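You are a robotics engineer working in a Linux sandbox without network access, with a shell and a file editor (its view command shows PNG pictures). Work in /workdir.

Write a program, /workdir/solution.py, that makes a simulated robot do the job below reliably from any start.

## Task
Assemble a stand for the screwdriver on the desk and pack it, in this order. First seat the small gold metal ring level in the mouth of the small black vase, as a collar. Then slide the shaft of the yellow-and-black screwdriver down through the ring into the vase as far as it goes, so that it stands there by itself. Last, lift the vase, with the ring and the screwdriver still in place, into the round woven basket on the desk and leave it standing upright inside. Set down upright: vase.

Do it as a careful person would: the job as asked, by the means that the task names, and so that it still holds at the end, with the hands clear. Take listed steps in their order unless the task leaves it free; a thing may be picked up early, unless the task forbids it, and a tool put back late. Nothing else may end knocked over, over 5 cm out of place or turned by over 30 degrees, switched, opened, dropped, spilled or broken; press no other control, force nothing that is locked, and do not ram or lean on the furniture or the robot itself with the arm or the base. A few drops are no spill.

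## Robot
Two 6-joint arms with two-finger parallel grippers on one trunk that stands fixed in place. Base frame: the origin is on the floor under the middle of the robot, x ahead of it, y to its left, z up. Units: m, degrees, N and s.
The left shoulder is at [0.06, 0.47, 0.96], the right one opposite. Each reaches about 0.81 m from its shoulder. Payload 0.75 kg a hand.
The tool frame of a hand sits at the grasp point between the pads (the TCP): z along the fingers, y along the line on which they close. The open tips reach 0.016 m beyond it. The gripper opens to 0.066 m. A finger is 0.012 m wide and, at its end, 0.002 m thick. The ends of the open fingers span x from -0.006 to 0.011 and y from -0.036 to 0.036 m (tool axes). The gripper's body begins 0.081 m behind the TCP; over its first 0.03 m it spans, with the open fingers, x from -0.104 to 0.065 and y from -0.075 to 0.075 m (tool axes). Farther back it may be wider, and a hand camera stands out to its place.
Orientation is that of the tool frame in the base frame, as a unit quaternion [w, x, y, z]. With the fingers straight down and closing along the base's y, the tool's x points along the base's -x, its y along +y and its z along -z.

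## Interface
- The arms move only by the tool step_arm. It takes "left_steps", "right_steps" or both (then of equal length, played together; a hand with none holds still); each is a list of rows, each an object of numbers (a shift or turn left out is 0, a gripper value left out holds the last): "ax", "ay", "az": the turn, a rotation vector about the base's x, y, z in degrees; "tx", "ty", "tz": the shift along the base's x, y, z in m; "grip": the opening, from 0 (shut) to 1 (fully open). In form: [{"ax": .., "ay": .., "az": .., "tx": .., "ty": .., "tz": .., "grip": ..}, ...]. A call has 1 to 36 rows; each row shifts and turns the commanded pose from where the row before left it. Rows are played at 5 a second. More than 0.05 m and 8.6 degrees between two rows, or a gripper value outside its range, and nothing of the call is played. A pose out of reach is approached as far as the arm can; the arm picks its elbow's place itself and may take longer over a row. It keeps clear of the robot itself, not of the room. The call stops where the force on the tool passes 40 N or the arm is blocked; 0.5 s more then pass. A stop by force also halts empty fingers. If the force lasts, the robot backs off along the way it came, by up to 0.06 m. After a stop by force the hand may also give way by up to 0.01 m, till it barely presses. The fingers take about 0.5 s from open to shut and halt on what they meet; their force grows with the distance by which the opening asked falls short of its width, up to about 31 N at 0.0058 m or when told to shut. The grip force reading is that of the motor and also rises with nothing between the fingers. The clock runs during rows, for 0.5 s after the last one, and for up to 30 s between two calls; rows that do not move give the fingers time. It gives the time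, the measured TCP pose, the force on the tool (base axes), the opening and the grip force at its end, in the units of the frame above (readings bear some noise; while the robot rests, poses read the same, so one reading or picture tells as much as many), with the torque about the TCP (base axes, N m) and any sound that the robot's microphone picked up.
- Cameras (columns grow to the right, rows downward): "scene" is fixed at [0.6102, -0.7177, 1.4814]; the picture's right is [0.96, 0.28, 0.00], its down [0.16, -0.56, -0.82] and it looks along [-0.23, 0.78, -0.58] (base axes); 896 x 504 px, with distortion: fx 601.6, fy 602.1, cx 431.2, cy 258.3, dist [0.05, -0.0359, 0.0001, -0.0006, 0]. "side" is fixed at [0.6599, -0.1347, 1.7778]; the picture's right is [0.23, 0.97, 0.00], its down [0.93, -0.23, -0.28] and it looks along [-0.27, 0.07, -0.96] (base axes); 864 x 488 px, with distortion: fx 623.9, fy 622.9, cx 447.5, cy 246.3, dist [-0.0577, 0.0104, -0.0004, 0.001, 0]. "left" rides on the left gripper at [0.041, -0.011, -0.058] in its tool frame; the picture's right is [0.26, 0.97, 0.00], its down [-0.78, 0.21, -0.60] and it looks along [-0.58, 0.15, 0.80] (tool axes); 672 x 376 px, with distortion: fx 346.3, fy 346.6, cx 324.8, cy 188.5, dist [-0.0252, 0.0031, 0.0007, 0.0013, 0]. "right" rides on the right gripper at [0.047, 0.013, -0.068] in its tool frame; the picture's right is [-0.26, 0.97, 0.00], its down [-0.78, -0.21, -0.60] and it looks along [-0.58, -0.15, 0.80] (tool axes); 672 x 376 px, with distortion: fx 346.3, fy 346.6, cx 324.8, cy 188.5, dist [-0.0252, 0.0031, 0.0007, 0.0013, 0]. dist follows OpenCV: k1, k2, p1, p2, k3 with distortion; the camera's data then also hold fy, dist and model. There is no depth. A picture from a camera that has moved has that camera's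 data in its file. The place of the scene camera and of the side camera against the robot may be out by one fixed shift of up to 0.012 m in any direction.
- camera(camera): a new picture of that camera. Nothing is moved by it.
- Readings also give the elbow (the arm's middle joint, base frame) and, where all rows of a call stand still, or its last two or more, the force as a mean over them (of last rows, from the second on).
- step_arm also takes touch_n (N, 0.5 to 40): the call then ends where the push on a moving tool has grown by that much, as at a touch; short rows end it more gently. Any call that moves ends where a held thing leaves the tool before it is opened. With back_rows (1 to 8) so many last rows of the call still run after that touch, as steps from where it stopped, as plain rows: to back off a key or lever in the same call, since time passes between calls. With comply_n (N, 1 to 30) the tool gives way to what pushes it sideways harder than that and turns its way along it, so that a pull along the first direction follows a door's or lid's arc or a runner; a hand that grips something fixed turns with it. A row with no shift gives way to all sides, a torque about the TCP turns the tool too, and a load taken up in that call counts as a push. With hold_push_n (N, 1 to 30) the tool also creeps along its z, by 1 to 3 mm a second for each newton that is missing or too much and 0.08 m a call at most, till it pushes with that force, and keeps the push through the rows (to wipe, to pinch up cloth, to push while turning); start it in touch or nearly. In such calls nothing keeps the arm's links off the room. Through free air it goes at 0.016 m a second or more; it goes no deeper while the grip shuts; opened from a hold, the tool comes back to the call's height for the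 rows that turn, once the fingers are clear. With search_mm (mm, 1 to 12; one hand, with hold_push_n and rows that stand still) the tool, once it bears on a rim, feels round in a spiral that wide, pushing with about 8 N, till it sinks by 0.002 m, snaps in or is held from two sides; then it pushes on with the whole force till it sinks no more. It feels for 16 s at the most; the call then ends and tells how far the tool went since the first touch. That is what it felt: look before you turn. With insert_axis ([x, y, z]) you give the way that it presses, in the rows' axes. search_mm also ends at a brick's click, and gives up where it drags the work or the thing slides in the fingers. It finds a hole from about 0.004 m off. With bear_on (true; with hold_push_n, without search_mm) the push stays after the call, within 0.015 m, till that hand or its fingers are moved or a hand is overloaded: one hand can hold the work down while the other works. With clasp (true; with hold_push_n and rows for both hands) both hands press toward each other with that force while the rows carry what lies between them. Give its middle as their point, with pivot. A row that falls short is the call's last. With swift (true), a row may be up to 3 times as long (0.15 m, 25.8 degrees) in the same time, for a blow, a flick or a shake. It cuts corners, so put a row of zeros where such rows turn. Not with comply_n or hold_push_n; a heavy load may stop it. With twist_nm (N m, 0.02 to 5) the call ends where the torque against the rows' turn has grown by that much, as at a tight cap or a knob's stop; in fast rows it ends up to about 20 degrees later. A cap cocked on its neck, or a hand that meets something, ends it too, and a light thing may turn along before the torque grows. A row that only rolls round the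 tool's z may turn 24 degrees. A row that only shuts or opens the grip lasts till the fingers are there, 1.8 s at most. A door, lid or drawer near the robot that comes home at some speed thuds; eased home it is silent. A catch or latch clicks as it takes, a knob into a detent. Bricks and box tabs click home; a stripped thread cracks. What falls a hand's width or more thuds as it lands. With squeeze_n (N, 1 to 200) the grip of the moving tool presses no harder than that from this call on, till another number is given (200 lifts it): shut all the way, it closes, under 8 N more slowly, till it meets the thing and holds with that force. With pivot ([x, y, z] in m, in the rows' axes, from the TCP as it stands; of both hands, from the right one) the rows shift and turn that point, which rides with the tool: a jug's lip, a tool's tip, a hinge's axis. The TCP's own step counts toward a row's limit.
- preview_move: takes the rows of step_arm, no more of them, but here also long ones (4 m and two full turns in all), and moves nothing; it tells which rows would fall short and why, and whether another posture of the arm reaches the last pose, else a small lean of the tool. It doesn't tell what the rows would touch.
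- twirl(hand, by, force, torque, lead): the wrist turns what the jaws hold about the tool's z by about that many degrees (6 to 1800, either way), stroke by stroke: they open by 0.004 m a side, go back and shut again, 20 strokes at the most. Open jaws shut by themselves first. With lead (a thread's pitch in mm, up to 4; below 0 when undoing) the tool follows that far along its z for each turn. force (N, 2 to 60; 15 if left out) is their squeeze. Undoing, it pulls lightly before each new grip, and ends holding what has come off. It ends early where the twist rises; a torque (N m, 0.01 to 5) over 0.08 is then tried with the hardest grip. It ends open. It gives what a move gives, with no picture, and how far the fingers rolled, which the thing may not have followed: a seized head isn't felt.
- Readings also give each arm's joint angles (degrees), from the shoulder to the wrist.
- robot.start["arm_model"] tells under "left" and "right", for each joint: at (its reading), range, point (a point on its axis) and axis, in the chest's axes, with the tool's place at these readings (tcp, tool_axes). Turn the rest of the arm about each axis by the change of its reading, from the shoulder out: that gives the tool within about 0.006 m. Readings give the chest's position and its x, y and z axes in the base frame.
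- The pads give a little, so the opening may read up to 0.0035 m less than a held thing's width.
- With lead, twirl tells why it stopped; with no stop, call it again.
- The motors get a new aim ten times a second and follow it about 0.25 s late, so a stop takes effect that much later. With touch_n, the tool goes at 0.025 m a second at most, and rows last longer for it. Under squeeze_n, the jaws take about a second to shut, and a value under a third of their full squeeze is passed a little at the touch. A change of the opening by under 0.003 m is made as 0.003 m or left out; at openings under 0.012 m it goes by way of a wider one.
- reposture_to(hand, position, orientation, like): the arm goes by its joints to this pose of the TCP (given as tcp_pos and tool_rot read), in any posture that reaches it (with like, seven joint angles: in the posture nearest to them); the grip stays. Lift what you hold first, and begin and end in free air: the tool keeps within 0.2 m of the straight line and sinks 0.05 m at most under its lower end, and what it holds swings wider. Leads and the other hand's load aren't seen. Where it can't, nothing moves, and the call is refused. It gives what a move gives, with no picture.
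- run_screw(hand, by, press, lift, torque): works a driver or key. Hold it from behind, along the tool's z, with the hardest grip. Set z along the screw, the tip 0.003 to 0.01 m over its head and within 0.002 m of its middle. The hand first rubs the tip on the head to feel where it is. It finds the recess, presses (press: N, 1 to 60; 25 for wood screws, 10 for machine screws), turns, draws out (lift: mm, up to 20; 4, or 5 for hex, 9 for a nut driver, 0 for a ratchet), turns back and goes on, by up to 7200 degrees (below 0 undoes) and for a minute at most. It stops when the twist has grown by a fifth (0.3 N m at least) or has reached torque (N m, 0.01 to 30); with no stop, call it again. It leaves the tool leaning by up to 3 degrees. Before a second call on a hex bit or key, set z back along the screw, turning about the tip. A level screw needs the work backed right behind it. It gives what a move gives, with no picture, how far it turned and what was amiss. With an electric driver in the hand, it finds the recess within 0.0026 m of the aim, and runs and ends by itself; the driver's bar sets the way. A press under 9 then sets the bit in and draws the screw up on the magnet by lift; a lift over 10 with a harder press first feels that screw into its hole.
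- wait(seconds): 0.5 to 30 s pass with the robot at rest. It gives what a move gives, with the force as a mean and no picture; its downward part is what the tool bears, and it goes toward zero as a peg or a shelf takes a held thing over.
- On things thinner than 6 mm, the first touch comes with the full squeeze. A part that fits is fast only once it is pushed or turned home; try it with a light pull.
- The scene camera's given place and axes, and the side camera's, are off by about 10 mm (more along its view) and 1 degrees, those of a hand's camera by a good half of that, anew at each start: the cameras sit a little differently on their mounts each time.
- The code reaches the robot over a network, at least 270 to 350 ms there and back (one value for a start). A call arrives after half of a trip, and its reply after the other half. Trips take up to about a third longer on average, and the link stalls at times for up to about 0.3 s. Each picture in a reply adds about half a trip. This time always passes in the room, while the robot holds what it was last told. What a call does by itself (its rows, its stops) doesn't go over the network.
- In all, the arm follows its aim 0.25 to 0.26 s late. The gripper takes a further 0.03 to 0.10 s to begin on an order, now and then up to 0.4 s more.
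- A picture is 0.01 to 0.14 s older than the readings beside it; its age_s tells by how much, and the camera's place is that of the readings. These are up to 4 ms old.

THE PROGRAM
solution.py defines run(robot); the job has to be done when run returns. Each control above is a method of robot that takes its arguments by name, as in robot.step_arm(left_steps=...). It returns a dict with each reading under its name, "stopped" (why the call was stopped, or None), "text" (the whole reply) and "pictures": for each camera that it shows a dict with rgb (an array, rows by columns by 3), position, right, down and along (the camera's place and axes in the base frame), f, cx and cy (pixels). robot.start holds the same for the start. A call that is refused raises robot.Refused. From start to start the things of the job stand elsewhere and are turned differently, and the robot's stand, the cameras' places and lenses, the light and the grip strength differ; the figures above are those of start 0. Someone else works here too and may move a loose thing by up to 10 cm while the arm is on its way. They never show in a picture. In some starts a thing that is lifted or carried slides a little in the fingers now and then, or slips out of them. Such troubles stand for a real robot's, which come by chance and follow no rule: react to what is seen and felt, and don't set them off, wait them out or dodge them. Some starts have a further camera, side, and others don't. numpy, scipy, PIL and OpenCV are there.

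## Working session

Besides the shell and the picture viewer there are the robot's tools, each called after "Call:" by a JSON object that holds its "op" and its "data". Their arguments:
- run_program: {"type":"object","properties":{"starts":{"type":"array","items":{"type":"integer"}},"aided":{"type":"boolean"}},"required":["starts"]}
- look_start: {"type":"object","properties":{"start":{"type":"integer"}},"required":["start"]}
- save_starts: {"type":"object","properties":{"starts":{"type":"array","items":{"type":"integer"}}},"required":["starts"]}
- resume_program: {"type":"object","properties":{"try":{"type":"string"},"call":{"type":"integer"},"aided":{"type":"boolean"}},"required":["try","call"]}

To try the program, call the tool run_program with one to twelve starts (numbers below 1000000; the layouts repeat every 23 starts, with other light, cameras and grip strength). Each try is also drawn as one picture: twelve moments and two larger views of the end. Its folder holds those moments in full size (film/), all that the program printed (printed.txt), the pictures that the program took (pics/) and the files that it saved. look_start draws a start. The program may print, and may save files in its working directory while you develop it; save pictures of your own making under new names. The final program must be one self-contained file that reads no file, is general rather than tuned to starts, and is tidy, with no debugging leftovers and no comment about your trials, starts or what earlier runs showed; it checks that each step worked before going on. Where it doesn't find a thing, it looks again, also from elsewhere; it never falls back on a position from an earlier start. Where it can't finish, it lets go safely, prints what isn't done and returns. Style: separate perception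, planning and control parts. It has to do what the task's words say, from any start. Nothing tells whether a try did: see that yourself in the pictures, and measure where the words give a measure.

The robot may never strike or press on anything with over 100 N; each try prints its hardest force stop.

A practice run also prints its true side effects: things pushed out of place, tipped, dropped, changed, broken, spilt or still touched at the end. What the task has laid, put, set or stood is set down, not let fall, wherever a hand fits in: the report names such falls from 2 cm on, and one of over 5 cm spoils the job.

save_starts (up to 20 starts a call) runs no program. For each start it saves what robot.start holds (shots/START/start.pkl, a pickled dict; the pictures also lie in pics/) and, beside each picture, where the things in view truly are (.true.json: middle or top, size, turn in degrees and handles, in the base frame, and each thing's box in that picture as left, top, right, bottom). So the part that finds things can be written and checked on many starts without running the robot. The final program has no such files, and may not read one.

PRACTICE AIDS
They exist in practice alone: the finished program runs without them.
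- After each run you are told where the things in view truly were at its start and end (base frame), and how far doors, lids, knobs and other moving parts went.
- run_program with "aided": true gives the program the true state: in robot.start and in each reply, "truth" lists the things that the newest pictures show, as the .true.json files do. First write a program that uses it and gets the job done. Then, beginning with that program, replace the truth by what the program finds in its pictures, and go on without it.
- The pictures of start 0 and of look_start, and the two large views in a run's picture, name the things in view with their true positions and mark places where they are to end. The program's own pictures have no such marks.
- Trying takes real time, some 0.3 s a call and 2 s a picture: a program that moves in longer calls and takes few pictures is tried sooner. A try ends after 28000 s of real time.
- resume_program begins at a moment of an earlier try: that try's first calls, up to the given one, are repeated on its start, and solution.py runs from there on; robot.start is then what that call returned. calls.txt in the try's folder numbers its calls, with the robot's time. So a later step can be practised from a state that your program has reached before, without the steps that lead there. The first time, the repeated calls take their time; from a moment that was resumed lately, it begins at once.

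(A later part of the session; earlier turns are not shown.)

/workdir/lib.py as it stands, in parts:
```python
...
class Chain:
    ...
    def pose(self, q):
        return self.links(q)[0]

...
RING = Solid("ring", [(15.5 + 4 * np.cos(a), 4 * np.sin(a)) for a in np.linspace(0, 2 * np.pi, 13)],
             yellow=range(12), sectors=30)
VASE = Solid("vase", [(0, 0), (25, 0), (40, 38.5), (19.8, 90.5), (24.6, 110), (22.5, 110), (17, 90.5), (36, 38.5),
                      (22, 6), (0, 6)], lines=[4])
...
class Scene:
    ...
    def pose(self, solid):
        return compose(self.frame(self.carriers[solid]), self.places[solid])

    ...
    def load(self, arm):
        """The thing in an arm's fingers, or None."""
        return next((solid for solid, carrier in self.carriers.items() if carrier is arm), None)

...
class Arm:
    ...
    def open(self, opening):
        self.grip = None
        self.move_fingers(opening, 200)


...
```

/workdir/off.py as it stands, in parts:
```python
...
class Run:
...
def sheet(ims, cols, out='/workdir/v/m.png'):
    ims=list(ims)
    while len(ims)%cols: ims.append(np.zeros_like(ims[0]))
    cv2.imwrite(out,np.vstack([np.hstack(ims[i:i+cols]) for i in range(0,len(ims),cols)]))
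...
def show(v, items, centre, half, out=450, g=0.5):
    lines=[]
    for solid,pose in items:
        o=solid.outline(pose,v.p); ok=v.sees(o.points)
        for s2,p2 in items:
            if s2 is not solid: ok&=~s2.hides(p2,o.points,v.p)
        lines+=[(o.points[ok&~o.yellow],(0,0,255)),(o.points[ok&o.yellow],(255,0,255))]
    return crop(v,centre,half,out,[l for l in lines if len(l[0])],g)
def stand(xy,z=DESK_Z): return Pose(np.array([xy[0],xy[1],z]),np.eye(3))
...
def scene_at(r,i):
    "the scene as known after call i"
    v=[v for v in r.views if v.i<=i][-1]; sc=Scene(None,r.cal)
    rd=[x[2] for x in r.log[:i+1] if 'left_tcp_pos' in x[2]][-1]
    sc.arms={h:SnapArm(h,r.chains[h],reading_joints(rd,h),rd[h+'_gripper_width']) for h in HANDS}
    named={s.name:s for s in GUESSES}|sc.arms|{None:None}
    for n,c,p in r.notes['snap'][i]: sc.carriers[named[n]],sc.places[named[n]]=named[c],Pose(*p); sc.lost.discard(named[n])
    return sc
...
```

```bash
cd /workdir && cat src/30_perception.py
```

```text
# ======================================================================================
# Perception: the outlines of the four things, and where they fit the pictures
# ======================================================================================

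Outline = namedtuple("Outline", "points across lengths yellow")
Match = namedtuple("Match", "pose score seen")  # seen: how many whole outlines the views show together
Portrait = namedtuple("Portrait", "pose view")


class Solid:
    """A body of revolution about its own z.

    The profile lists (radius, height) in mm, counterclockwise round the material. Its stretches
    that are named in yellow have that colour, and its corners named in lines show as edges.
    """

    def __init__(self, name, profile, yellow=(), lines=(), step=0.004, sectors=40):
        self.name = name
        self.corners = np.array(profile, float) / 1000
        counts = (np.linalg.norm(np.diff(self.corners, axis=0), axis=1) / step).astype(int) + 1
        stretch = np.repeat(np.arange(len(counts)), counts)
        shares = np.concatenate([np.arange(n) / n for n in counts])
        self.starts = self.corners[stretch] + shares[:, None] * np.diff(self.corners, axis=0)[stretch]
        self.runs = np.diff(np.vstack([self.starts, self.corners[-1]]), axis=0)
        self.normals = unit(self.runs[:, ::-1] * [1, -1])
        self.yellow = np.isin(stretch, yellow)
        self.lines = np.isin(stretch, lines) & (shares == 0)
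        self.azimuths = np.linspace(0, 2 * np.pi, sectors, endpoint=False)
        self.radius, self.height = self.corners.max(0)
        self.base = self.corners[:, 1].min()
        self.centre = UP * (self.base + self.height) / 2
        self.size = np.hypot(2 * self.radius, self.height - self.base)
        self.material = np.zeros((500, 200), np.uint8)  # [height, radius] in half millimetres
        cv2.fillPoly(self.material, [np.rint((self.corners - [0, self.base]) * 2000 + [0, 1]).astype(np.int32)], 1)

    def distance(self, pose, points):
        """How far each of the points lies from the body's surface."""
        local = (points - pose.p) @ pose.R
        flat = np.column_stack([np.hypot(local[:, 0], local[:, 1]), local[:, 2]])[:, None] - self.corners[:-1]
        sides = np.diff(self.corners, axis=0)
        shares = np.clip(np.sum(flat * sides, axis=2) / np.sum(sides ** 2, axis=1), 0, 1)
        return np.linalg.norm(flat - shares[..., None] * sides, axis=2).min(1)

    def spheres(self, pose):
        """Centres and radii of spheres along the axis, each as wide as the body is near it."""
        heights = np.linspace(self.base, self.height, int((self.height - self.base) / 0.012) + 2)
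        near = np.abs(self.starts[:, 1] - heights[:, None]) < 0.008
        return pose.p + heights[:, None] * pose.R[:, 2], np.max(near * self.starts[:, 0], axis=1)

    def hides(self, pose, points, camera, margin=0.0):
        """Which of the points the body hides from a camera at that place."""
        points, camera = (points - pose.p) @ pose.R, (camera - pose.p) @ pose.R
        rays = unit(camera - points)
        nearest = np.sum((self.centre - points) * rays, axis=1, keepdims=True)
        along = nearest + np.arange(-self.size / 2, self.size / 2, 0.0015)
        spots = points[:, None] + along[..., None] * rays[:, None]
        rows = np.clip((spots[..., 2] - self.base) * 2000 + 1.5, 0, 499).astype(int)
        columns = np.clip(np.hypot(spots[..., 0], spots[..., 1]) * 2000 + 0.5, 0, 199).astype(int)
        return np.any((self.material[rows, columns] > 0) & (along > margin), axis=1)

    def outline(self, pose, camera):
        """Points on the edges that a camera sees, each with the direction across its edge."""
        def spun(flat, azimuth):
            return np.stack([flat[:, 0] * np.cos(azimuth), flat[:, 0] * np.sin(azimuth), flat[:, 1]], -1)

        eye = (camera - pose.p) @ pose.R
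        bearing, distance = np.arctan2(eye[1], eye[0]), np.hypot(eye[0], eye[1])
        middles = self.starts + self.runs / 2
        level = np.sum(self.normals * (middles - [0, eye[2]]), axis=1)
        slope = self.normals[:, 0] * distance

        flanks = np.tile(np.flatnonzero(np.abs(level) < np.abs(slope)), 2)
        sides = bearing + np.arccos(level[flanks] / slope[flanks]) * np.repeat([-1, 1], len(flanks) // 2)
        facing = slope[:, None] * np.cos(self.azimuths - bearing) > level[:, None]
        before, yellow_before = np.roll(facing, 1, axis=0), np.roll(self.yellow, 1)
        stripe = facing & before & (self.lines | (self.yellow != yellow_before))[:, None]
        node, sector = np.nonzero((stripe | (facing != before)) & (self.starts[:, :1] > 0))
        turned, stripe = self.azimuths[sector], stripe[node, sector]
        outward = unit(self.normals[node] + self.normals[node - 1])
        away = np.where(stripe[:, None], self.runs[node] * np.where(self.yellow[node], -1, 1)[:, None], outward)
        shown = np.where(facing[node, sector], self.yellow[node], yellow_before[node])
        arcs = np.column_stack([self.starts[node, 0] * self.azimuths[1], np.zeros(len(node))])

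        points = np.vstack([spun(middles[flanks], sides), spun(self.starts[node], turned)])
        normals = np.vstack([spun(self.normals[flanks], sides), spun(outward, turned)])
        runs = np.vstack([spun(self.runs[flanks], sides), spun(arcs, turned + np.pi / 2)])
        away = np.vstack([normals[:len(flanks)], spun(away, turned)])
        yellow = np.r_[self.yellow[flanks], np.where(stripe, self.yellow[node] != yellow_before[node], shown)]
        across = np.cross(runs, unit(eye - points))
        across *= np.sign(np.sum(across * away, axis=1, keepdims=True))
        free = ~self.hides(pose, pose.p + (points + 0.0007 * normals) @ pose.R.T, camera, 0.002)
        return Outline(pose.p + points[free] @ pose.R.T, unit(across[free]) @ pose.R.T,
                       np.linalg.norm(across[free], axis=1), yellow[free])


RING = Solid("ring", [(15.5 + 4 * np.cos(a), 4 * np.sin(a)) for a in np.linspace(0, 2 * np.pi, 13)],
             yellow=range(12), sectors=30)
VASE = Solid("vase", [(0, 0), (25, 0), (40, 38.5), (19.8, 90.5), (24.6, 110), (22.5, 110), (17, 90.5), (36, 38.5),
                      (22, 6), (0, 6)], lines=[4])
DRIVER = Solid("screwdriver", [(0, 0), (1, 0), (2.7, 9), (2.7, 95.5), (7, 95.5), (11.7, 99), (13.7, 105), (12.8, 126),
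                               (16, 145), (16.3, 179), (17.2, 189), (14.5, 197), (7, 201.5), (0, 202.5)],
               yellow=[3, 4, 5, 6, 9, 10, 11, 12], sectors=24)
BASKET = Solid("basket", [(0, 0), (55, 0), (63, 22), (67.5, 45), (72.5, 65), (72.5, 70), (67, 70), (67, 64), (63, 45),
                          (58, 24), (49, 5), (0, 5)], lines=[6, 10], step=0.008, sectors=64)


def edge_strengths(view, outline, offsets):
    """For each outline point and each offset across it, how much of an edge the picture shows (0 to 1)."""
    spacing = offsets[1] - offsets[0]
    rays = unit(outline.points - view.p)
    along = np.cross(outline.across, rays) * outline.lengths[:, None]
    spots = outline.points[:, None] + offsets[:, None] * outline.across[:, None]
    colours = np.mean([sample(view.colours, view.project(spots + k * along[:, None])) for k in (-0.33, 0, 0.33)], 0)
    blur = max(0.0004, 0.8 * view.pixel_size(outline.points[0]), 0.7 * spacing) / spacing
    slopes = 3 * blur * ndimage.gaussian_filter1d(colours, blur, axis=1, order=1)
    plain = np.linalg.norm(slopes[..., :3], axis=-1) / 0.35
    strength = np.where(outline.yellow[:, None], np.maximum(-slopes[..., 3], 0) / 0.2, plain) ** 2
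    return strength / (1 + strength) * view.sees(spots)


def fit_outline(solid, pose, views, freedom, pivot=None, others=()):
    """Moves a body till its outline lies on the edges in the views.

    Each row of freedom is a motion that may be needed, at its likely size: a turn about the
    pivot (a point in the body's own frame) and a shift. Others are (solid, pose) that may hide it.
    """
    freedom = np.array(freedom, float)
    pivot = solid.centre if pivot is None else pivot
    start, chance = pose, np.random.default_rng(0)
    amounts, score, seen = np.zeros(len(freedom)), 0.0, 0.0
    reach = np.linalg.norm(freedom * ([solid.size / 3] * 3 + [1] * 3), axis=1).max()
    for scope in (1.0, 0.4, 0.15, 0.0):
        span = max(3 * scope * reach, 0.005)
        offsets = np.linspace(-span, span, 41)
        strengths, levers, weights, seen = [], [], [], 0.0
        for view in views:
            whole = solid.outline(pose, view.p)
            shown = view.sees(whole.points)
            for other, place in others:
                shown &= ~other.hides(place, whole.points, view.p)
            if shown.sum() >= 8:
                part = Outline(*(field[shown] for field in whole))
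                arms = part.points - pose.p - pose.R @ pivot
                strengths.append(edge_strengths(view, part, offsets))
                levers.append(np.hstack([np.cross(arms, part.across), part.across]) @ freedom.T)
                weights.append(part.lengths / (0.0005 + view.pixel_size(pose.p)))
                seen += part.lengths.sum() / whole.lengths.sum()
        if not strengths:
            return Match(pose, 0.0, 0.0)
        strengths, levers, weights = np.vstack(strengths), np.vstack(levers), np.concatenate(weights)
        weights /= weights.sum()

        tries = scope * chance.normal(size=(600, len(freedom))) * chance.uniform(0, 1.6, (600, 1))
        places = np.clip(np.rint(tries @ levers.T / (offsets[1] - offsets[0])) + 20, 0, 40).astype(int)
        merit = strengths[np.arange(len(weights)), places] @ weights - 0.004 * np.sum((amounts + tries) ** 2, axis=1)
        step = tries[merit.argmax()]
        for _ in range(6):
            pull = strengths ** 2 * np.exp(-0.5 * ((offsets - (levers @ step)[:, None]) / (span / 8)) ** 2)
            trust = 60 * weights * pull.sum(1) / (pull.sum(1) + 0.5) / (span / 8) ** 2
            wanted = pull @ offsets / (pull.sum(1) + 1e-9)
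            step = np.linalg.solve(levers.T * trust @ levers + np.eye(len(step)), levers.T @ (trust * wanted) - amounts)
        amounts = amounts + step
        motion = amounts @ freedom
        R = turn(motion[:3]) @ start.R
        pose = Pose(start.p + (start.R - R) @ pivot + motion[3:], R)
        on_edge = np.abs(offsets - (levers @ step)[:, None]) < 0.0008
        score = weights @ ((strengths * on_edge).max(1) - np.median(strengths, axis=1))
    return Match(pose, float(score), seen)


def likeness(solid, pose, view, portrait, others):
    """How alike a body's edges look in a view and in an earlier portrait, and what share of them both show."""
    outline = solid.outline(pose, view.p)
    offsets = 1.2 * view.pixel_size(pose.p) * np.arange(-3, 4)
    spots = outline.points[:, None] + offsets[:, None] * outline.across[:, None]
    shift = portrait.pose.p - pose.p
    shown = view.sees(outline.points) & portrait.view.sees(outline.points + shift)
    for other, place in others:
        shown &= ~other.hides(place, outline.points, view.p)
    if shown.sum() < 8:
        return 0.0, 0.0
    now = np.diff(sample(view.colours, view.project(spots[shown])), axis=1)
    then = np.diff(sample(portrait.view.colours, portrait.view.project(spots[shown] + shift)), axis=1)
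    both, power, former = (np.sum(pair, axis=(1, 2)) for pair in (now * then, now ** 2, then ** 2))
    weights = outline.lengths[shown] * former / (former + 0.02) + 1e-9
    return (np.average(both / np.sqrt((power + 0.002) * (former + 0.002)), weights=weights),
            outline.lengths[shown].sum() / outline.lengths.sum())


def shifts(*vectors):
    return [np.r_[0, 0, 0, vector] for vector in vectors]


def turns(*vectors):
    return [np.r_[vector, 0, 0, 0] for vector in vectors]


CELL = 0.002


def overhead(views, z):
    """Brightness and yellowness over the level plane at height z, averaged over the views."""
    grid = desk_grid(CELL, z)
    total, count = np.zeros(grid.shape[:2] + (2,), np.float32), np.zeros(grid.shape[:2] + (1,), np.float32)
    for view in views:
        shown = view.sees(grid)
        if shown.sum() > 500:
            colours = sample(view.colours, view.project(grid))[..., [1, 3]]
            total[shown] += colours[shown] - np.median(colours[shown], axis=0)
            count[shown] += 1
    return grid, total / (count + 0.3)


def band_mean(image, inner, outer):
    """The mean of an overhead image between two radii round each cell."""
    steps = CELL * np.arange(-int(outer / CELL), int(outer / CELL) + 1)
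    distance = np.hypot(*np.meshgrid(steps, steps))
    kernel = ((distance >= inner) & (distance <= outer)).astype(np.float32)
    return cv2.filter2D(image, -1, kernel / kernel.sum())


def peaks(merit, count):
    """The cells of the highest local maxima within the hands' reach."""
    x, y, _ = np.moveaxis(desk_grid(CELL), -1, 0)
    in_reach = (x > 0.23) & (x < 0.74) & (np.abs(y) < 0.36)
    tops = np.argwhere((merit == ndimage.maximum_filter(merit, 15)) & (merit > 0) & in_reach)
    return [tuple(top) for top in tops[np.argsort(-merit[tuple(tops.T)])[:count]]]


def standing(point, z=DESK_Z):
    return Pose(np.array([point[0], point[1], z]), np.eye(3))


def lying_driver(tip, yaw):
    """The screwdriver at rest on the desk, pointing along a heading."""
    return Pose(np.array([tip[0], tip[1], DESK_Z + 0.006]), frame_about(0.055 * UP - heading(yaw)))


# Each of the following gives poses to try for one thing, with a merit that is about 1 for a clear sighting.

def ring_guesses(views):
    grid, image = overhead(views, DESK_Z + 0.005)
    yellow = image[..., 1]
    merit = band_mean(yellow, 0.013, 0.019) - np.maximum(band_mean(yellow, 0, 0.008), band_mean(yellow, 0.024, 0.032))
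    return [(merit[cell] / 0.25, standing(grid[cell], DESK_Z - RING.base)) for cell in peaks(merit, 3)]


def vase_guesses(views):
    """The mouth shows as a dark spot, or as a yellow one once the ring or the handle is in it."""
    grid, image = overhead(views, DESK_Z + VASE.height - 0.004)
    dark = band_mean(image[..., 0], 0.024, 0.034) - band_mean(image[..., 0], 0, 0.015)
    yellow = band_mean(image[..., 1], 0.01, 0.02) - band_mean(image[..., 1], 0.026, 0.036)
    return [(merit[cell], standing(grid[cell])) for merit in (dark / 0.9, yellow / 0.3) for cell in peaks(merit, 4)]


def basket_guesses(views):
    grid, image = overhead(views, DESK_Z + BASKET.height)
    pale = image[..., 1] + 0.2 * image[..., 0]
    merit = band_mean(pale, 0.05, 0.072) - band_mean(pale, 0.078, 0.095)
    return [(merit[cell] / 0.2, standing(grid[cell])) for cell in peaks(merit, 3)]


def driver_guesses(views):
    """The handle shows as two yellow spots with a dull stretch between them."""
    grid, image = overhead(views, DESK_Z + 0.02)
    spots = band_mean(image[..., 1], 0, 0.009)
    yaws = np.radians(np.arange(0, 180, 7.5))

    def at(along, aside, yaw):
        return np.roll(spots, np.rint(-(turn(UP * yaw) @ [along, aside, 0])[:2] / CELL).astype(int), (0, 1))

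    merits = np.array([np.minimum(at(0.04, 0, yaw), at(-0.04, 0, yaw))
                       - np.maximum(spots, (at(0, 0.03, yaw) + at(0, -0.03, yaw)) / 2) for yaw in yaws])
    best, found = merits.max(0), []
    for cell in peaks(best, 3):
        for yaw in yaws[merits[(slice(None),) + cell].argmax()] + np.array([0, np.pi]):
            found.append((best[cell] / 0.23, lying_driver(grid[cell] + 0.151 * heading(yaw), yaw)))
    return found


GUESSES = {BASKET: basket_guesses, VASE: vase_guesses, RING: ring_guesses, DRIVER: driver_guesses}
```

```bash
cd /workdir && cat > t40.py <<'E'
from off import *
r=Run('040_start96')
for i in range(70,92):
    if i in r.notes['snap']:
        print(i,r.log[i][0],r.log[i][1] if r.log[i][0]=='camera' else '',[(n,c,np.round(p[0],4)) for n,c,p in r.notes['snap'][i] if n in('vase','ring')])
ims=[]
for v in r.views:
    if 77<=v.i<=85:
        sc=scene_at(r,v.i)
        ims.append(show(v,[(VASE,sc.pose(VASE)),(RING,sc.pose(RING))],np.array([.32,.18,.89]),.07))
v=[v for v in r.views if v.i<=85 and v.name=='left'][-1]
sc=scene_at(r,86); 
ims.append(show(v,[(VASE,sc.pose(VASE))],np.array([.32,.18,.89]),.07))
ims.append(show(v,[],np.array([.32,.18,.89]),.07))
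ims.append(show(v,[(VASE,stand((.32,.18)))],np.array([.32,.18,.89]),.07))
sheet(ims,4)
E
python3 t40.py
```

```text
70 camera {'camera': 'side'} [('vase', None, array([0.3198, 0.1792, 0.8015])), ('ring', 'left', array([ 0.0049, -0.0001,  0.0128]))]
71 step_arm  [('vase', None, array([0.3198, 0.1792, 0.8015])), ('ring', 'left', array([ 0.0049, -0.0001,  0.0128]))]
72 camera {'camera': 'scene'} [('vase', None, array([0.3198, 0.1792, 0.8015])), ('ring', 'left', array([ 0.0049, -0.0001,  0.0128]))]
73 camera {'camera': 'right'} [('vase', None, array([0.3198, 0.1792, 0.8015])), ('ring', 'left', array([ 0.0049, -0.0001,  0.0128]))]
74 camera {'camera': 'left'} [('vase', None, array([0.3198, 0.1792, 0.8015])), ('ring', 'left', array([ 0.0049, -0.0001,  0.0128]))]
75 camera {'camera': 'side'} [('vase', None, array([0.3191, 0.1794, 0.8012])), ('ring', 'left', array([ 0.0055, -0.0002,  0.0134]))]
76 step_arm  [('vase', None, array([0.3191, 0.1794, 0.8012])), ('ring', 'left', array([ 0.0055, -0.0002,  0.0134]))]
77 camera {'camera': 'scene'} [('vase', None, array([0.3191, 0.1794, 0.8012])), ('ring', 'left', array([ 0.0055, -0.0002,  0.0134]))]
78 camera {'camera': 'right'} [('vase', None, array([0.3191, 0.1794, 0.8012])), ('ring', 'left', array([ 0.0055, -0.0002,  0.0134]))]
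79 camera {'camera': 'left'} [('vase', None, array([0.3191, 0.1794, 0.8012])), ('ring', 'left', array([ 0.0055, -0.0002,  0.0134]))]
80 camera {'camera': 'side'} [('vase', None, array([0.3212, 0.1779, 0.8015])), ('ring', 'left', array([ 0.0057, -0.0003,  0.0139]))]
81 step_arm  [('vase', None, array([0.3212, 0.1779, 0.8015])), ('ring', 'left', array([ 0.0057, -0.0003,  0.0139]))]
82 camera {'camera': 'scene'} [('vase', None, array([0.3212, 0.1779, 0.8015])), ('ring', 'left', array([ 0.0057, -0.0003,  0.0139]))]
83 camera {'camera': 'right'} [('vase', None, array([0.3212, 0.1779, 0.8015])), ('ring', 'left', array([ 0.0057, -0.0003,  0.0139]))]
84 camera {'camera': 'left'} [('vase', None, array([0.3212, 0.1779, 0.8015])), ('ring', 'left', array([ 0.0057, -0.0003,  0.0139]))]
85 camera {'camera': 'side'} [('vase', None, array([0.3267, 0.1745, 0.8007])), ('ring', 'left', array([ 0.0055, -0.0002,  0.0137]))]
86 step_arm  [('vase', None, array([0.3267, 0.1745, 0.8007])), ('ring', 'left', array([ 0.0055, -0.0002,  0.0137]))]
87 step_arm  [('vase', None, array([0.3267, 0.1745, 0.8007])), ('ring', 'vase', array([-0.0001, -0.0001,  0.1152]))]
88 step_arm  [('vase', None, array([0.3267, 0.1745, 0.8007])), ('ring', 'vase', array([-0.0001, -0.0001,  0.1152]))]
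89 step_arm  [('vase', None, array([0.3267, 0.1745, 0.8007])), ('ring', 'vase', array([-0.0001, -0.0001,  0.1152]))]
90 camera {'camera': 'scene'} [('vase', None, array([0.3267, 0.1745, 0.8007])), ('ring', 'vase', array([-0.0001, -0.0001,  0.1152]))]
91 camera {'camera': 'right'} [('vase', None, array([0.3267, 0.1745, 0.8007])), ('ring', 'vase', array([-0.0001, -0.0001,  0.1152]))]
```

View /workdir/v/m.png

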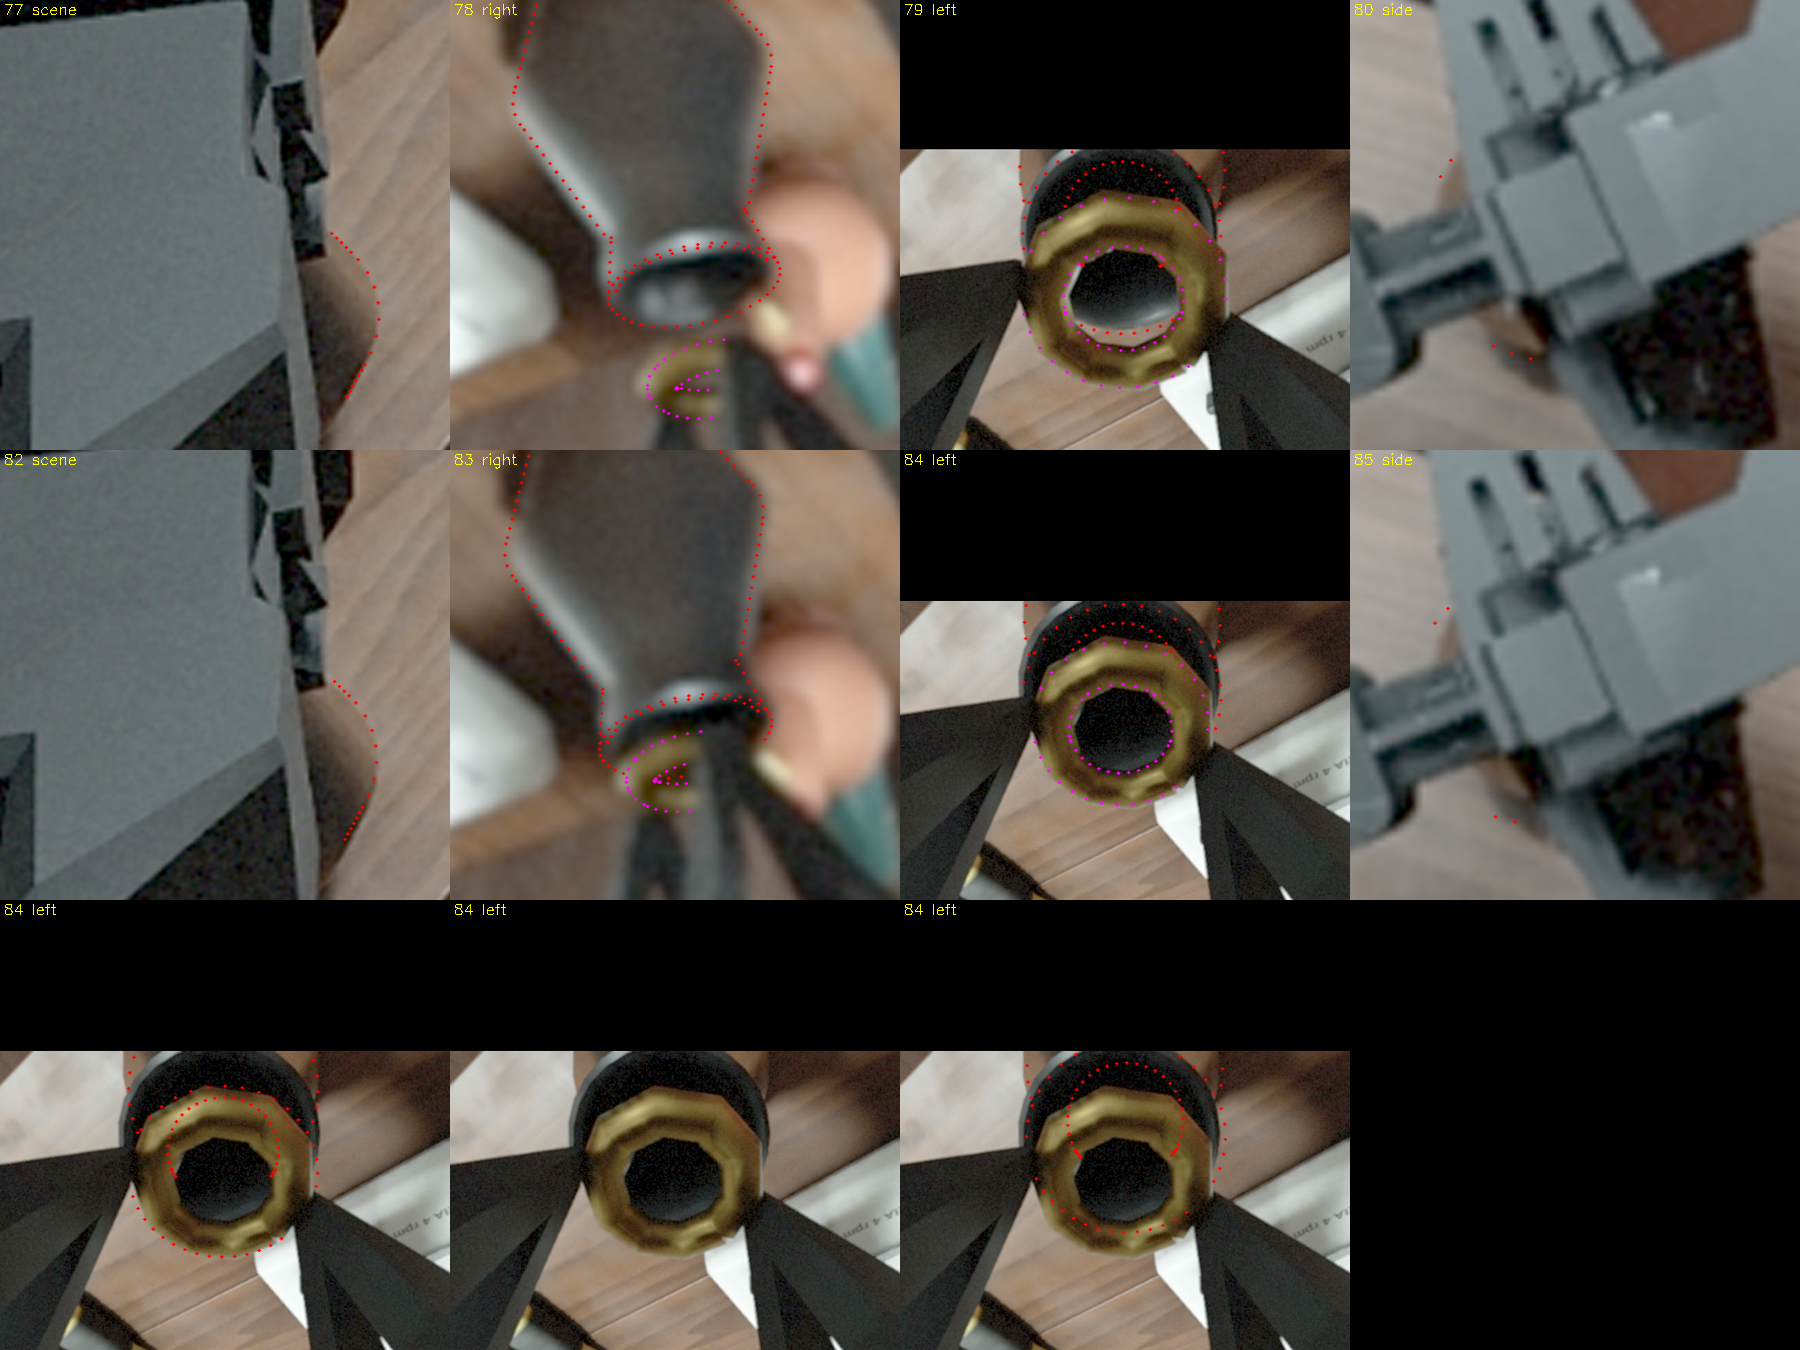

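```bash
cd /workdir && ls -d runs/*/log.pkl | wc -l; python3 - <<'E'
import pickle,glob
for d in sorted(glob.glob('runs/0[234]*/log.pkl')):
    try:
        log,n=pickle.load(open(d,'rb'))
        print(d[5:-8],list(n), end=' | ') if 'snap' not in n else print(d[5:-8],'ok',end=' | ')
    except Exception as e: print(d,e)
E
cat src/10_geometry.py | sed -n 1,292p
```

```text
91
020_start1 ok | 021_start1 ok | 022_start1 ok | 023_start1 ok | 024_start1 ok | 025_start1 ok | 026_start1 ok | 027_start1 ok | 028_start1 ok | 029_start23 ok | 029_start24 ok | 029_start30 ok | 029_start31 ok | 029_start35 ok | 029_start41 ok | 030_start42 ok | 030_start43 ok | 030_start44 ok | 030_start45 ok | 030_start48 ok | 030_start49 ok | 030_start50 ok | 030_start51 ok | 030_start55 ok | 030_start56 ok | 031_start44 ok | 032_start42 ok | 032_start44 ok | 032_start57 ok | 032_start58 ok | 032_start59 ok | 032_start60 ok | 032_start61 ok | 032_start62 ok | 033_start60 ok | 034_start60 ok | 035_start60 ok | 036_start60 ok | 037_start60 ok | 037_start61 ok | 037_start63 ok | 037_start64 ok | 037_start75 ok | 037_start76 ok | 037_start81 ok | 037_start84 ok | 038_start85 ok | 038_start86 ok | 038_start87 ok | 038_start89 ok | 038_start91 ok | 038_start92 ok | 038_start93 ok | 038_start94 ok | 038_start95 ok | 038_start96 ok | 039_start86 ok | 040_start100 ok | 040_start101 ok | 040_start102 ok | 040_start103 ok | 040_start96 ok | 040_start97 ok | 040_start98 ok | 040_start99 ok | """Builds a screwdriver stand from a vase and a ring, and packs it into a basket.

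The parts, in order: geometry, calibration, perception, planning, control, and the job itself.
Lengths are in metres and angles in radians, unless a name says otherwise.
"""
from collections import namedtuple
from functools import cached_property
from itertools import combinations, product

import cv2
import numpy as np
from scipy import ndimage
from scipy.optimize import least_squares
from scipy.spatial.transform import Rotation

# ======================================================================================
# Geometry
# ======================================================================================

HANDS = ("left", "right")
DESK_Z = 0.80
UP = np.array([0.0, 0.0, 1.0])
JOINTS = [0, 1, 3, 4, 5, 6]  # the entries of a seven-joint reading that really turn

Pose = namedtuple("Pose", "p R")

# The corners of the near and the far finger as the hand's camera sees them, in the tool frame;
# y is counted outward from the finger's pad.
FINGER_OUTLINES = np.array([[[14.6, 10.2, -9.4], [9.9, -0.3, 14.2], [0.1, -0.6, 13.3], [-14.6, 3.5, -29.4]],
                            [[14.3, 9.7, -9.6], [8.9, -0.5, 15.8], [-0.8, -1.0, 14.7], [-14.4, 1.9, -29.3]]]) / 1000
# Spheres (x, y, z, radius) that wrap a finger, with y counted as above, and the body of the hand.
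FINGER_SPHERES = np.array([[4, 1.5, 12, 4], [2.5, 4, 2, 7], [-3, 8, -10, 7], [5, 8, -10, 7], [-7, 11, -22, 8.5],
                           [7, 11, -22, 8.5], [-11, 15.5, -36, 11], [11, 15.5, -36, 11], [-16, 17, -52, 11],
                           [0, 17, -52, 11], [16, 17, -52, 11], [-9, 17, -68, 12], [9, 17, -68, 12]]) / 1000
HAND_SPHERES = np.array([[0, y, -88, 20] for y in (-57, -28, 0, 28, 57)]
                        + [[x, side * y, z, r] for side in (-1, 1)
                           for x, y, z, r in ((49, 11, -80, 15), (-87, 16, -108, 20), (-66, 12, -116, 18))]
                        + [[-32, 0, -100, 18], [-30, 0, -120, 20]]
                        + [[0, 0, -115, 25], [0, 0, -145, 36], [0, 0, -175, 33]]) / 1000
FINGER_COUNT = 2 * len(FINGER_SPHERES)
PAD_MIDDLE = 0.003  # the middle of a fingertip along the tool's x
TIP_LENGTH = 0.016  # how far the fingertips reach beyond the TCP
FULL_OPENING = 0.066


class Setback(Exception):
    """A step did not work out, but may be tried again."""


def unit(v):
    v = np.asarray(v, float)
    return v / np.maximum(np.linalg.norm(v, axis=-1, keepdims=True), 1e-12)


def turn(vector):
    """The rotation matrix of a rotation vector."""
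    return cv2.Rodrigues(np.asarray(vector, float))[0]


def turn_vector(matrix):
    return Rotation.from_matrix(matrix).as_rotvec()


def angle_between(a, b):
    return float(np.arccos(np.clip(unit(a) @ unit(b), -1, 1)))


def heading(yaw):
    return np.array([np.cos(yaw), np.sin(yaw), 0.0])


def frame_about(axis):
    """A rotation matrix whose third column is the axis."""
    z = unit(axis)
    x = unit(np.cross([0.0, 1.0, 0.0] if abs(z[1]) < 0.9 else UP, z))
    return np.column_stack([x, np.cross(z, x), z])


def tool_axes(yaw, tilt, roll=0.0):
    """Fingers down, leant toward the heading by tilt, then rocked about that heading by roll."""
    return turn(UP * yaw) @ turn([roll, 0, 0]) @ turn([0, -tilt, 0]) @ np.diag([-1.0, 1.0, -1.0])


def compose(outer, inner):
    """The pose of something that is given in the frame of another pose."""
    return Pose(outer.p + outer.R @ inner.p, outer.R @ inner.R)


def inverse(pose):
    return Pose(-pose.R.T @ pose.p, pose.R.T)


def shifted(pose, shift):
    return Pose(pose.p + shift, pose.R)


def between(start, goal, share):
    return Pose(start.p + share * (goal.p - start.p), turn(share * turn_vector(goal.R @ start.R.T)) @ start.R)


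def apart(one, other):
    """The distance and the angle between two poses."""
    return np.linalg.norm(one.p - other.p), np.linalg.norm(turn_vector(one.R @ other.R.T))


def eased(count):
    """Shares of a way, from its first step to its end, with shorter steps at both ends."""
    if count < 3:
        return np.arange(1, count + 1) / count
    steps = np.r_[0.5, np.ones(count - 1), 0.5]
    return np.cumsum(steps) / steps.sum()


def reading_pose(reading, hand):
    w, x, y, z = reading[hand + "_tool_rot"]
    return Pose(np.array(reading[hand + "_tcp_pos"], float), Rotation.from_quat([x, y, z, w]).as_matrix())


def reading_joints(reading, hand):
    return np.radians(np.array(reading[hand + "_joint angles"], float)[JOINTS])


def finger_corners(hand, opening):
    """The corners of both fingers' outlines in the tool frame."""
    corners = FINGER_OUTLINES.copy()
    corners[..., 1] = (corners[..., 1] + opening / 2) * np.array([[1], [-1]]) * (1 if hand == "right" else -1)
    return corners


class Chain:
    """The kinematics of one arm, with the zero errors of its joints once they are calibrated."""

    def __init__(self, start, hand):
        model = start["arm_model"][hand]
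        chest = np.array(start["chest position"], float)
        self.home = np.radians(np.array(model["at"])[JOINTS])
        self.limits = np.radians(np.array(model["range"])[JOINTS])
        self.points = np.array(model["point"])[JOINTS] + chest
        self.axes = unit(np.array(model["axis"])[JOINTS])
        self.tool = Pose(np.array(model["tcp"]) + chest,
                         Rotation.from_matrix(np.array(model["tool_axes"]).T).as_matrix())
        self.shoulder = self.points[1]
        self.zero_error = np.zeros(6)

    def links(self, q):
        """The tool's pose, and a point on each joint's axis and that axis, for joint angles q."""
        R, t, points, axes = np.eye(3), np.zeros(3), [], []
        for point, axis, angle in zip(self.points, self.axes, q - self.home):
            points.append(R @ point + t)
            axes.append(R @ axis)
            R = R @ turn(axis * angle)
            t = points[-1] - R @ point
        return Pose(R @ self.tool.p + t, R @ self.tool.R), np.array(points), np.array(axes)

    def pose(self, q):
        return self.links(q)[0]

    def true_pose(self, q):
        """Where the tool really is when the joints read q."""
        return self.pose(q + self.zero_error)

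    def spheres(self, q, opening):
        """Centres and radii of spheres that wrap the fingers, the hand and the arm, in that order."""
        tool, points, _ = self.links(q + self.zero_error)
        finger = FINGER_SPHERES + [0, opening / 2, 0, 0]
        hand = np.vstack([finger, finger * [1, -1, 1, 1], HAND_SPHERES])
        arm = np.vstack([np.linspace(points[4], points[2], 9), np.linspace(points[2], points[1], 7)])
        return np.vstack([tool.p + hand[:, :3] @ tool.R.T, arm]), np.r_[hand[:, 3], [0.034] * 9, [0.05] * 7]

    def correction(self, q, zero_error=None):
        """The rigid motion (R, t) that takes what is read at joint angles q to what is true."""
        read = self.pose(q)
        true = self.pose(q + (self.zero_error if zero_error is None else zero_error))
        R = true.R @ read.R.T
        return R, true.p - R @ read.p

    def allows(self, q):
        return bool(np.all(q > self.limits[:, 0] + 0.05) and np.all(q < self.limits[:, 1] - 0.05))

    def postures(self, goal):
        """The joint readings, one for each way that the wrist can bend, that put the tool at a true pose."""
        wrist = goal.p + goal.R @ self.tool.R.T @ (self.points[4] - self.tool.p)
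        lengths = np.linalg.norm(self.points[[2, 4]] - self.points[[1, 2]], axis=1)
        if np.linalg.norm(wrist - self.shoulder) > lengths.sum() - 0.002:
            return []
        q = np.r_[self.home[:3], 0.0, 0.0, 0.0]
        for _ in range(20):
            pose, points, axes = self.links(q)
            if np.linalg.norm(wrist - points[4]) < 1e-4:
                break
            step = np.linalg.lstsq(np.cross(axes[:3], points[4] - points[:3]).T, wrist - points[4], rcond=None)[0]
            q[:3] += np.clip(step, -0.4, 0.4)
        else:
            return []
        frame = np.column_stack([axes[3], axes[4], np.cross(axes[3], axes[4])])
        M = frame.T @ goal.R @ pose.R.T @ frame
        found = [np.r_[q[:3], np.arctan2(s * M[1, 0], -s * M[2, 0]), s * np.arccos(np.clip(M[0, 0], -1, 1)),
                       np.arctan2(s * M[0, 1], s * M[0, 2])] - self.zero_error for s in (1, -1)]
        return [q for q in found if self.allows(q)]

    def solve(self, goal, seed, free_axis=None):
        """Joint readings near the seed that put the tool at a true pose, or None.

        With free_axis the tool may end turned about that axis, and the forearm keeps its roll.
        """
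        q = np.array(seed, float)
        keep = np.eye(3) if free_axis is None else frame_about(free_axis)[:, :2].T
        moving = [0, 1, 2, 3, 4, 5] if free_axis is None else [0, 1, 2, 4, 5]
        for _ in range(40):
            pose, points, axes = self.links(q + self.zero_error)
            if free_axis is None:
                twist = turn_vector(goal.R @ pose.R.T)
            else:
                twist = np.cross(pose.R @ goal.R.T @ free_axis, free_axis)
            miss = np.r_[goal.p - pose.p, 0.2 * keep @ twist]
            if np.abs(miss).max() < 2e-5:
                return q if self.allows(q) else None
            jacobian = np.vstack([np.cross(axes, pose.p - points).T, 0.2 * keep @ axes.T])[:, moving]
            step = np.linalg.solve(jacobian.T @ jacobian + 2e-6 * np.eye(len(moving)), jacobian.T @ miss)
            q[moving] += step * min(1.0, 0.4 / max(np.abs(step).max(), 1e-9))
        return None


class View:
    """One picture together with the best known place of its camera."""

    def __init__(self, name, picture, reading):
        self.name = name
        self.rgb = np.asarray(picture["rgb"])
        self.height, self.width = self.rgb.shape[:2]
        self.K = np.array([[picture["f"], 0, picture["cx"]],
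                           [0, picture.get("fy", picture["f"]), picture["cy"]], [0, 0, 1.0]])
        self.dist = np.array(picture.get("dist", np.zeros(5)), float)
        axes = np.column_stack([picture["right"], picture["down"], picture["along"]])
        self.given = Pose(np.array(picture["position"], float), Rotation.from_matrix(axes).as_matrix())
        self.p, self.R = self.given
        self.joints = {hand: reading_joints(reading, hand) for hand in HANDS}
        self.openings = {hand: reading[hand + "_gripper_width"] for hand in HANDS}
        self.tool = reading_pose(reading, name) if name in HANDS else None
        self.depth = np.full((self.height, self.width), 9.0, np.float32)  # how far the robot leaves the view free

    @cached_property
    def colours(self):
        """The logarithms of red, green and blue, and a measure of yellowness that shadows change little."""
        logs = np.log(cv2.GaussianBlur(self.rgb.astype(np.float32), (0, 0), 0.8) + 12)
        return np.dstack([logs, logs @ np.float32([-0.8, 1.8, -1.0])])

    def sees(self, points):
        """Which of the points lie in the picture and are not hidden by the robot."""
        uv = np.rint(self.project(points)).astype(int)
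        inside = np.all((uv >= 2) & (uv < [self.width - 2, self.height - 2]), axis=-1)
        uv[~inside] = 0
        return inside & ((points - self.p) @ self.R[:, 2] < self.depth[uv[..., 1], uv[..., 0]])

    def pixels(self, local):
        """The pixels of points that are given in the camera's own axes."""
        depth = np.maximum(local[..., 2], 1e-3)
        x, y = local[..., 0] / depth, local[..., 1] / depth
        r2 = np.minimum(x * x + y * y, 1.6)
        k1, k2, p1, p2, k3 = self.dist
        radial = 1 + r2 * (k1 + r2 * (k2 + r2 * k3))
        u = x * radial + 2 * p1 * x * y + p2 * (r2 + 2 * x * x)
        v = y * radial + p1 * (r2 + 2 * y * y) + 2 * p2 * x * y
        uv = np.stack([self.K[0, 0] * u + self.K[0, 2], self.K[1, 1] * v + self.K[1, 2]], -1)
        return np.where(local[..., 2:] > 1e-3, np.clip(uv, -2e4, 2e4), -2e4)

    def project(self, points):
        return self.pixels((np.asarray(points, float) - self.p) @ self.R)

    def local_rays(self, uv):
        flat = cv2.undistortPoints(np.asarray(uv, float).reshape(-1, 1, 2), self.K, self.dist).reshape(-1, 2)
        return np.column_stack([flat, np.ones(len(flat))])

    def pixel_size(self, point):
        """The width that one pixel covers at a point."""
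        return float(np.linalg.norm(point - self.p)) / self.K[0, 0]


def sample(image, uv, outside=0.0):
    """Bilinear look-up of an image at an array of pixel places."""
    shape = uv.shape[:-1]
    flat = uv.reshape(-1, 2).astype(np.float32)
    count = len(flat)
    grid = np.resize(flat, (count // 1024 + 1, 1024, 2))
    values = cv2.remap(image, grid, None, cv2.INTER_LINEAR, borderValue=(outside,) * 4)
    return values.reshape(-1, *image.shape[2:])[:count].reshape(*shape, *image.shape[2:])


def desk_grid(cell, z=DESK_Z, x_range=(0.2, 0.85), y_range=(-0.6, 0.45)):
    """A regular grid of points over the working area, indexed [x, y]."""
    x, y = np.meshgrid(np.arange(*x_range, cell), np.arange(*y_range, cell), indexing="ij")
    return np.stack([x, y, np.full_like(x, z)], -1)
```

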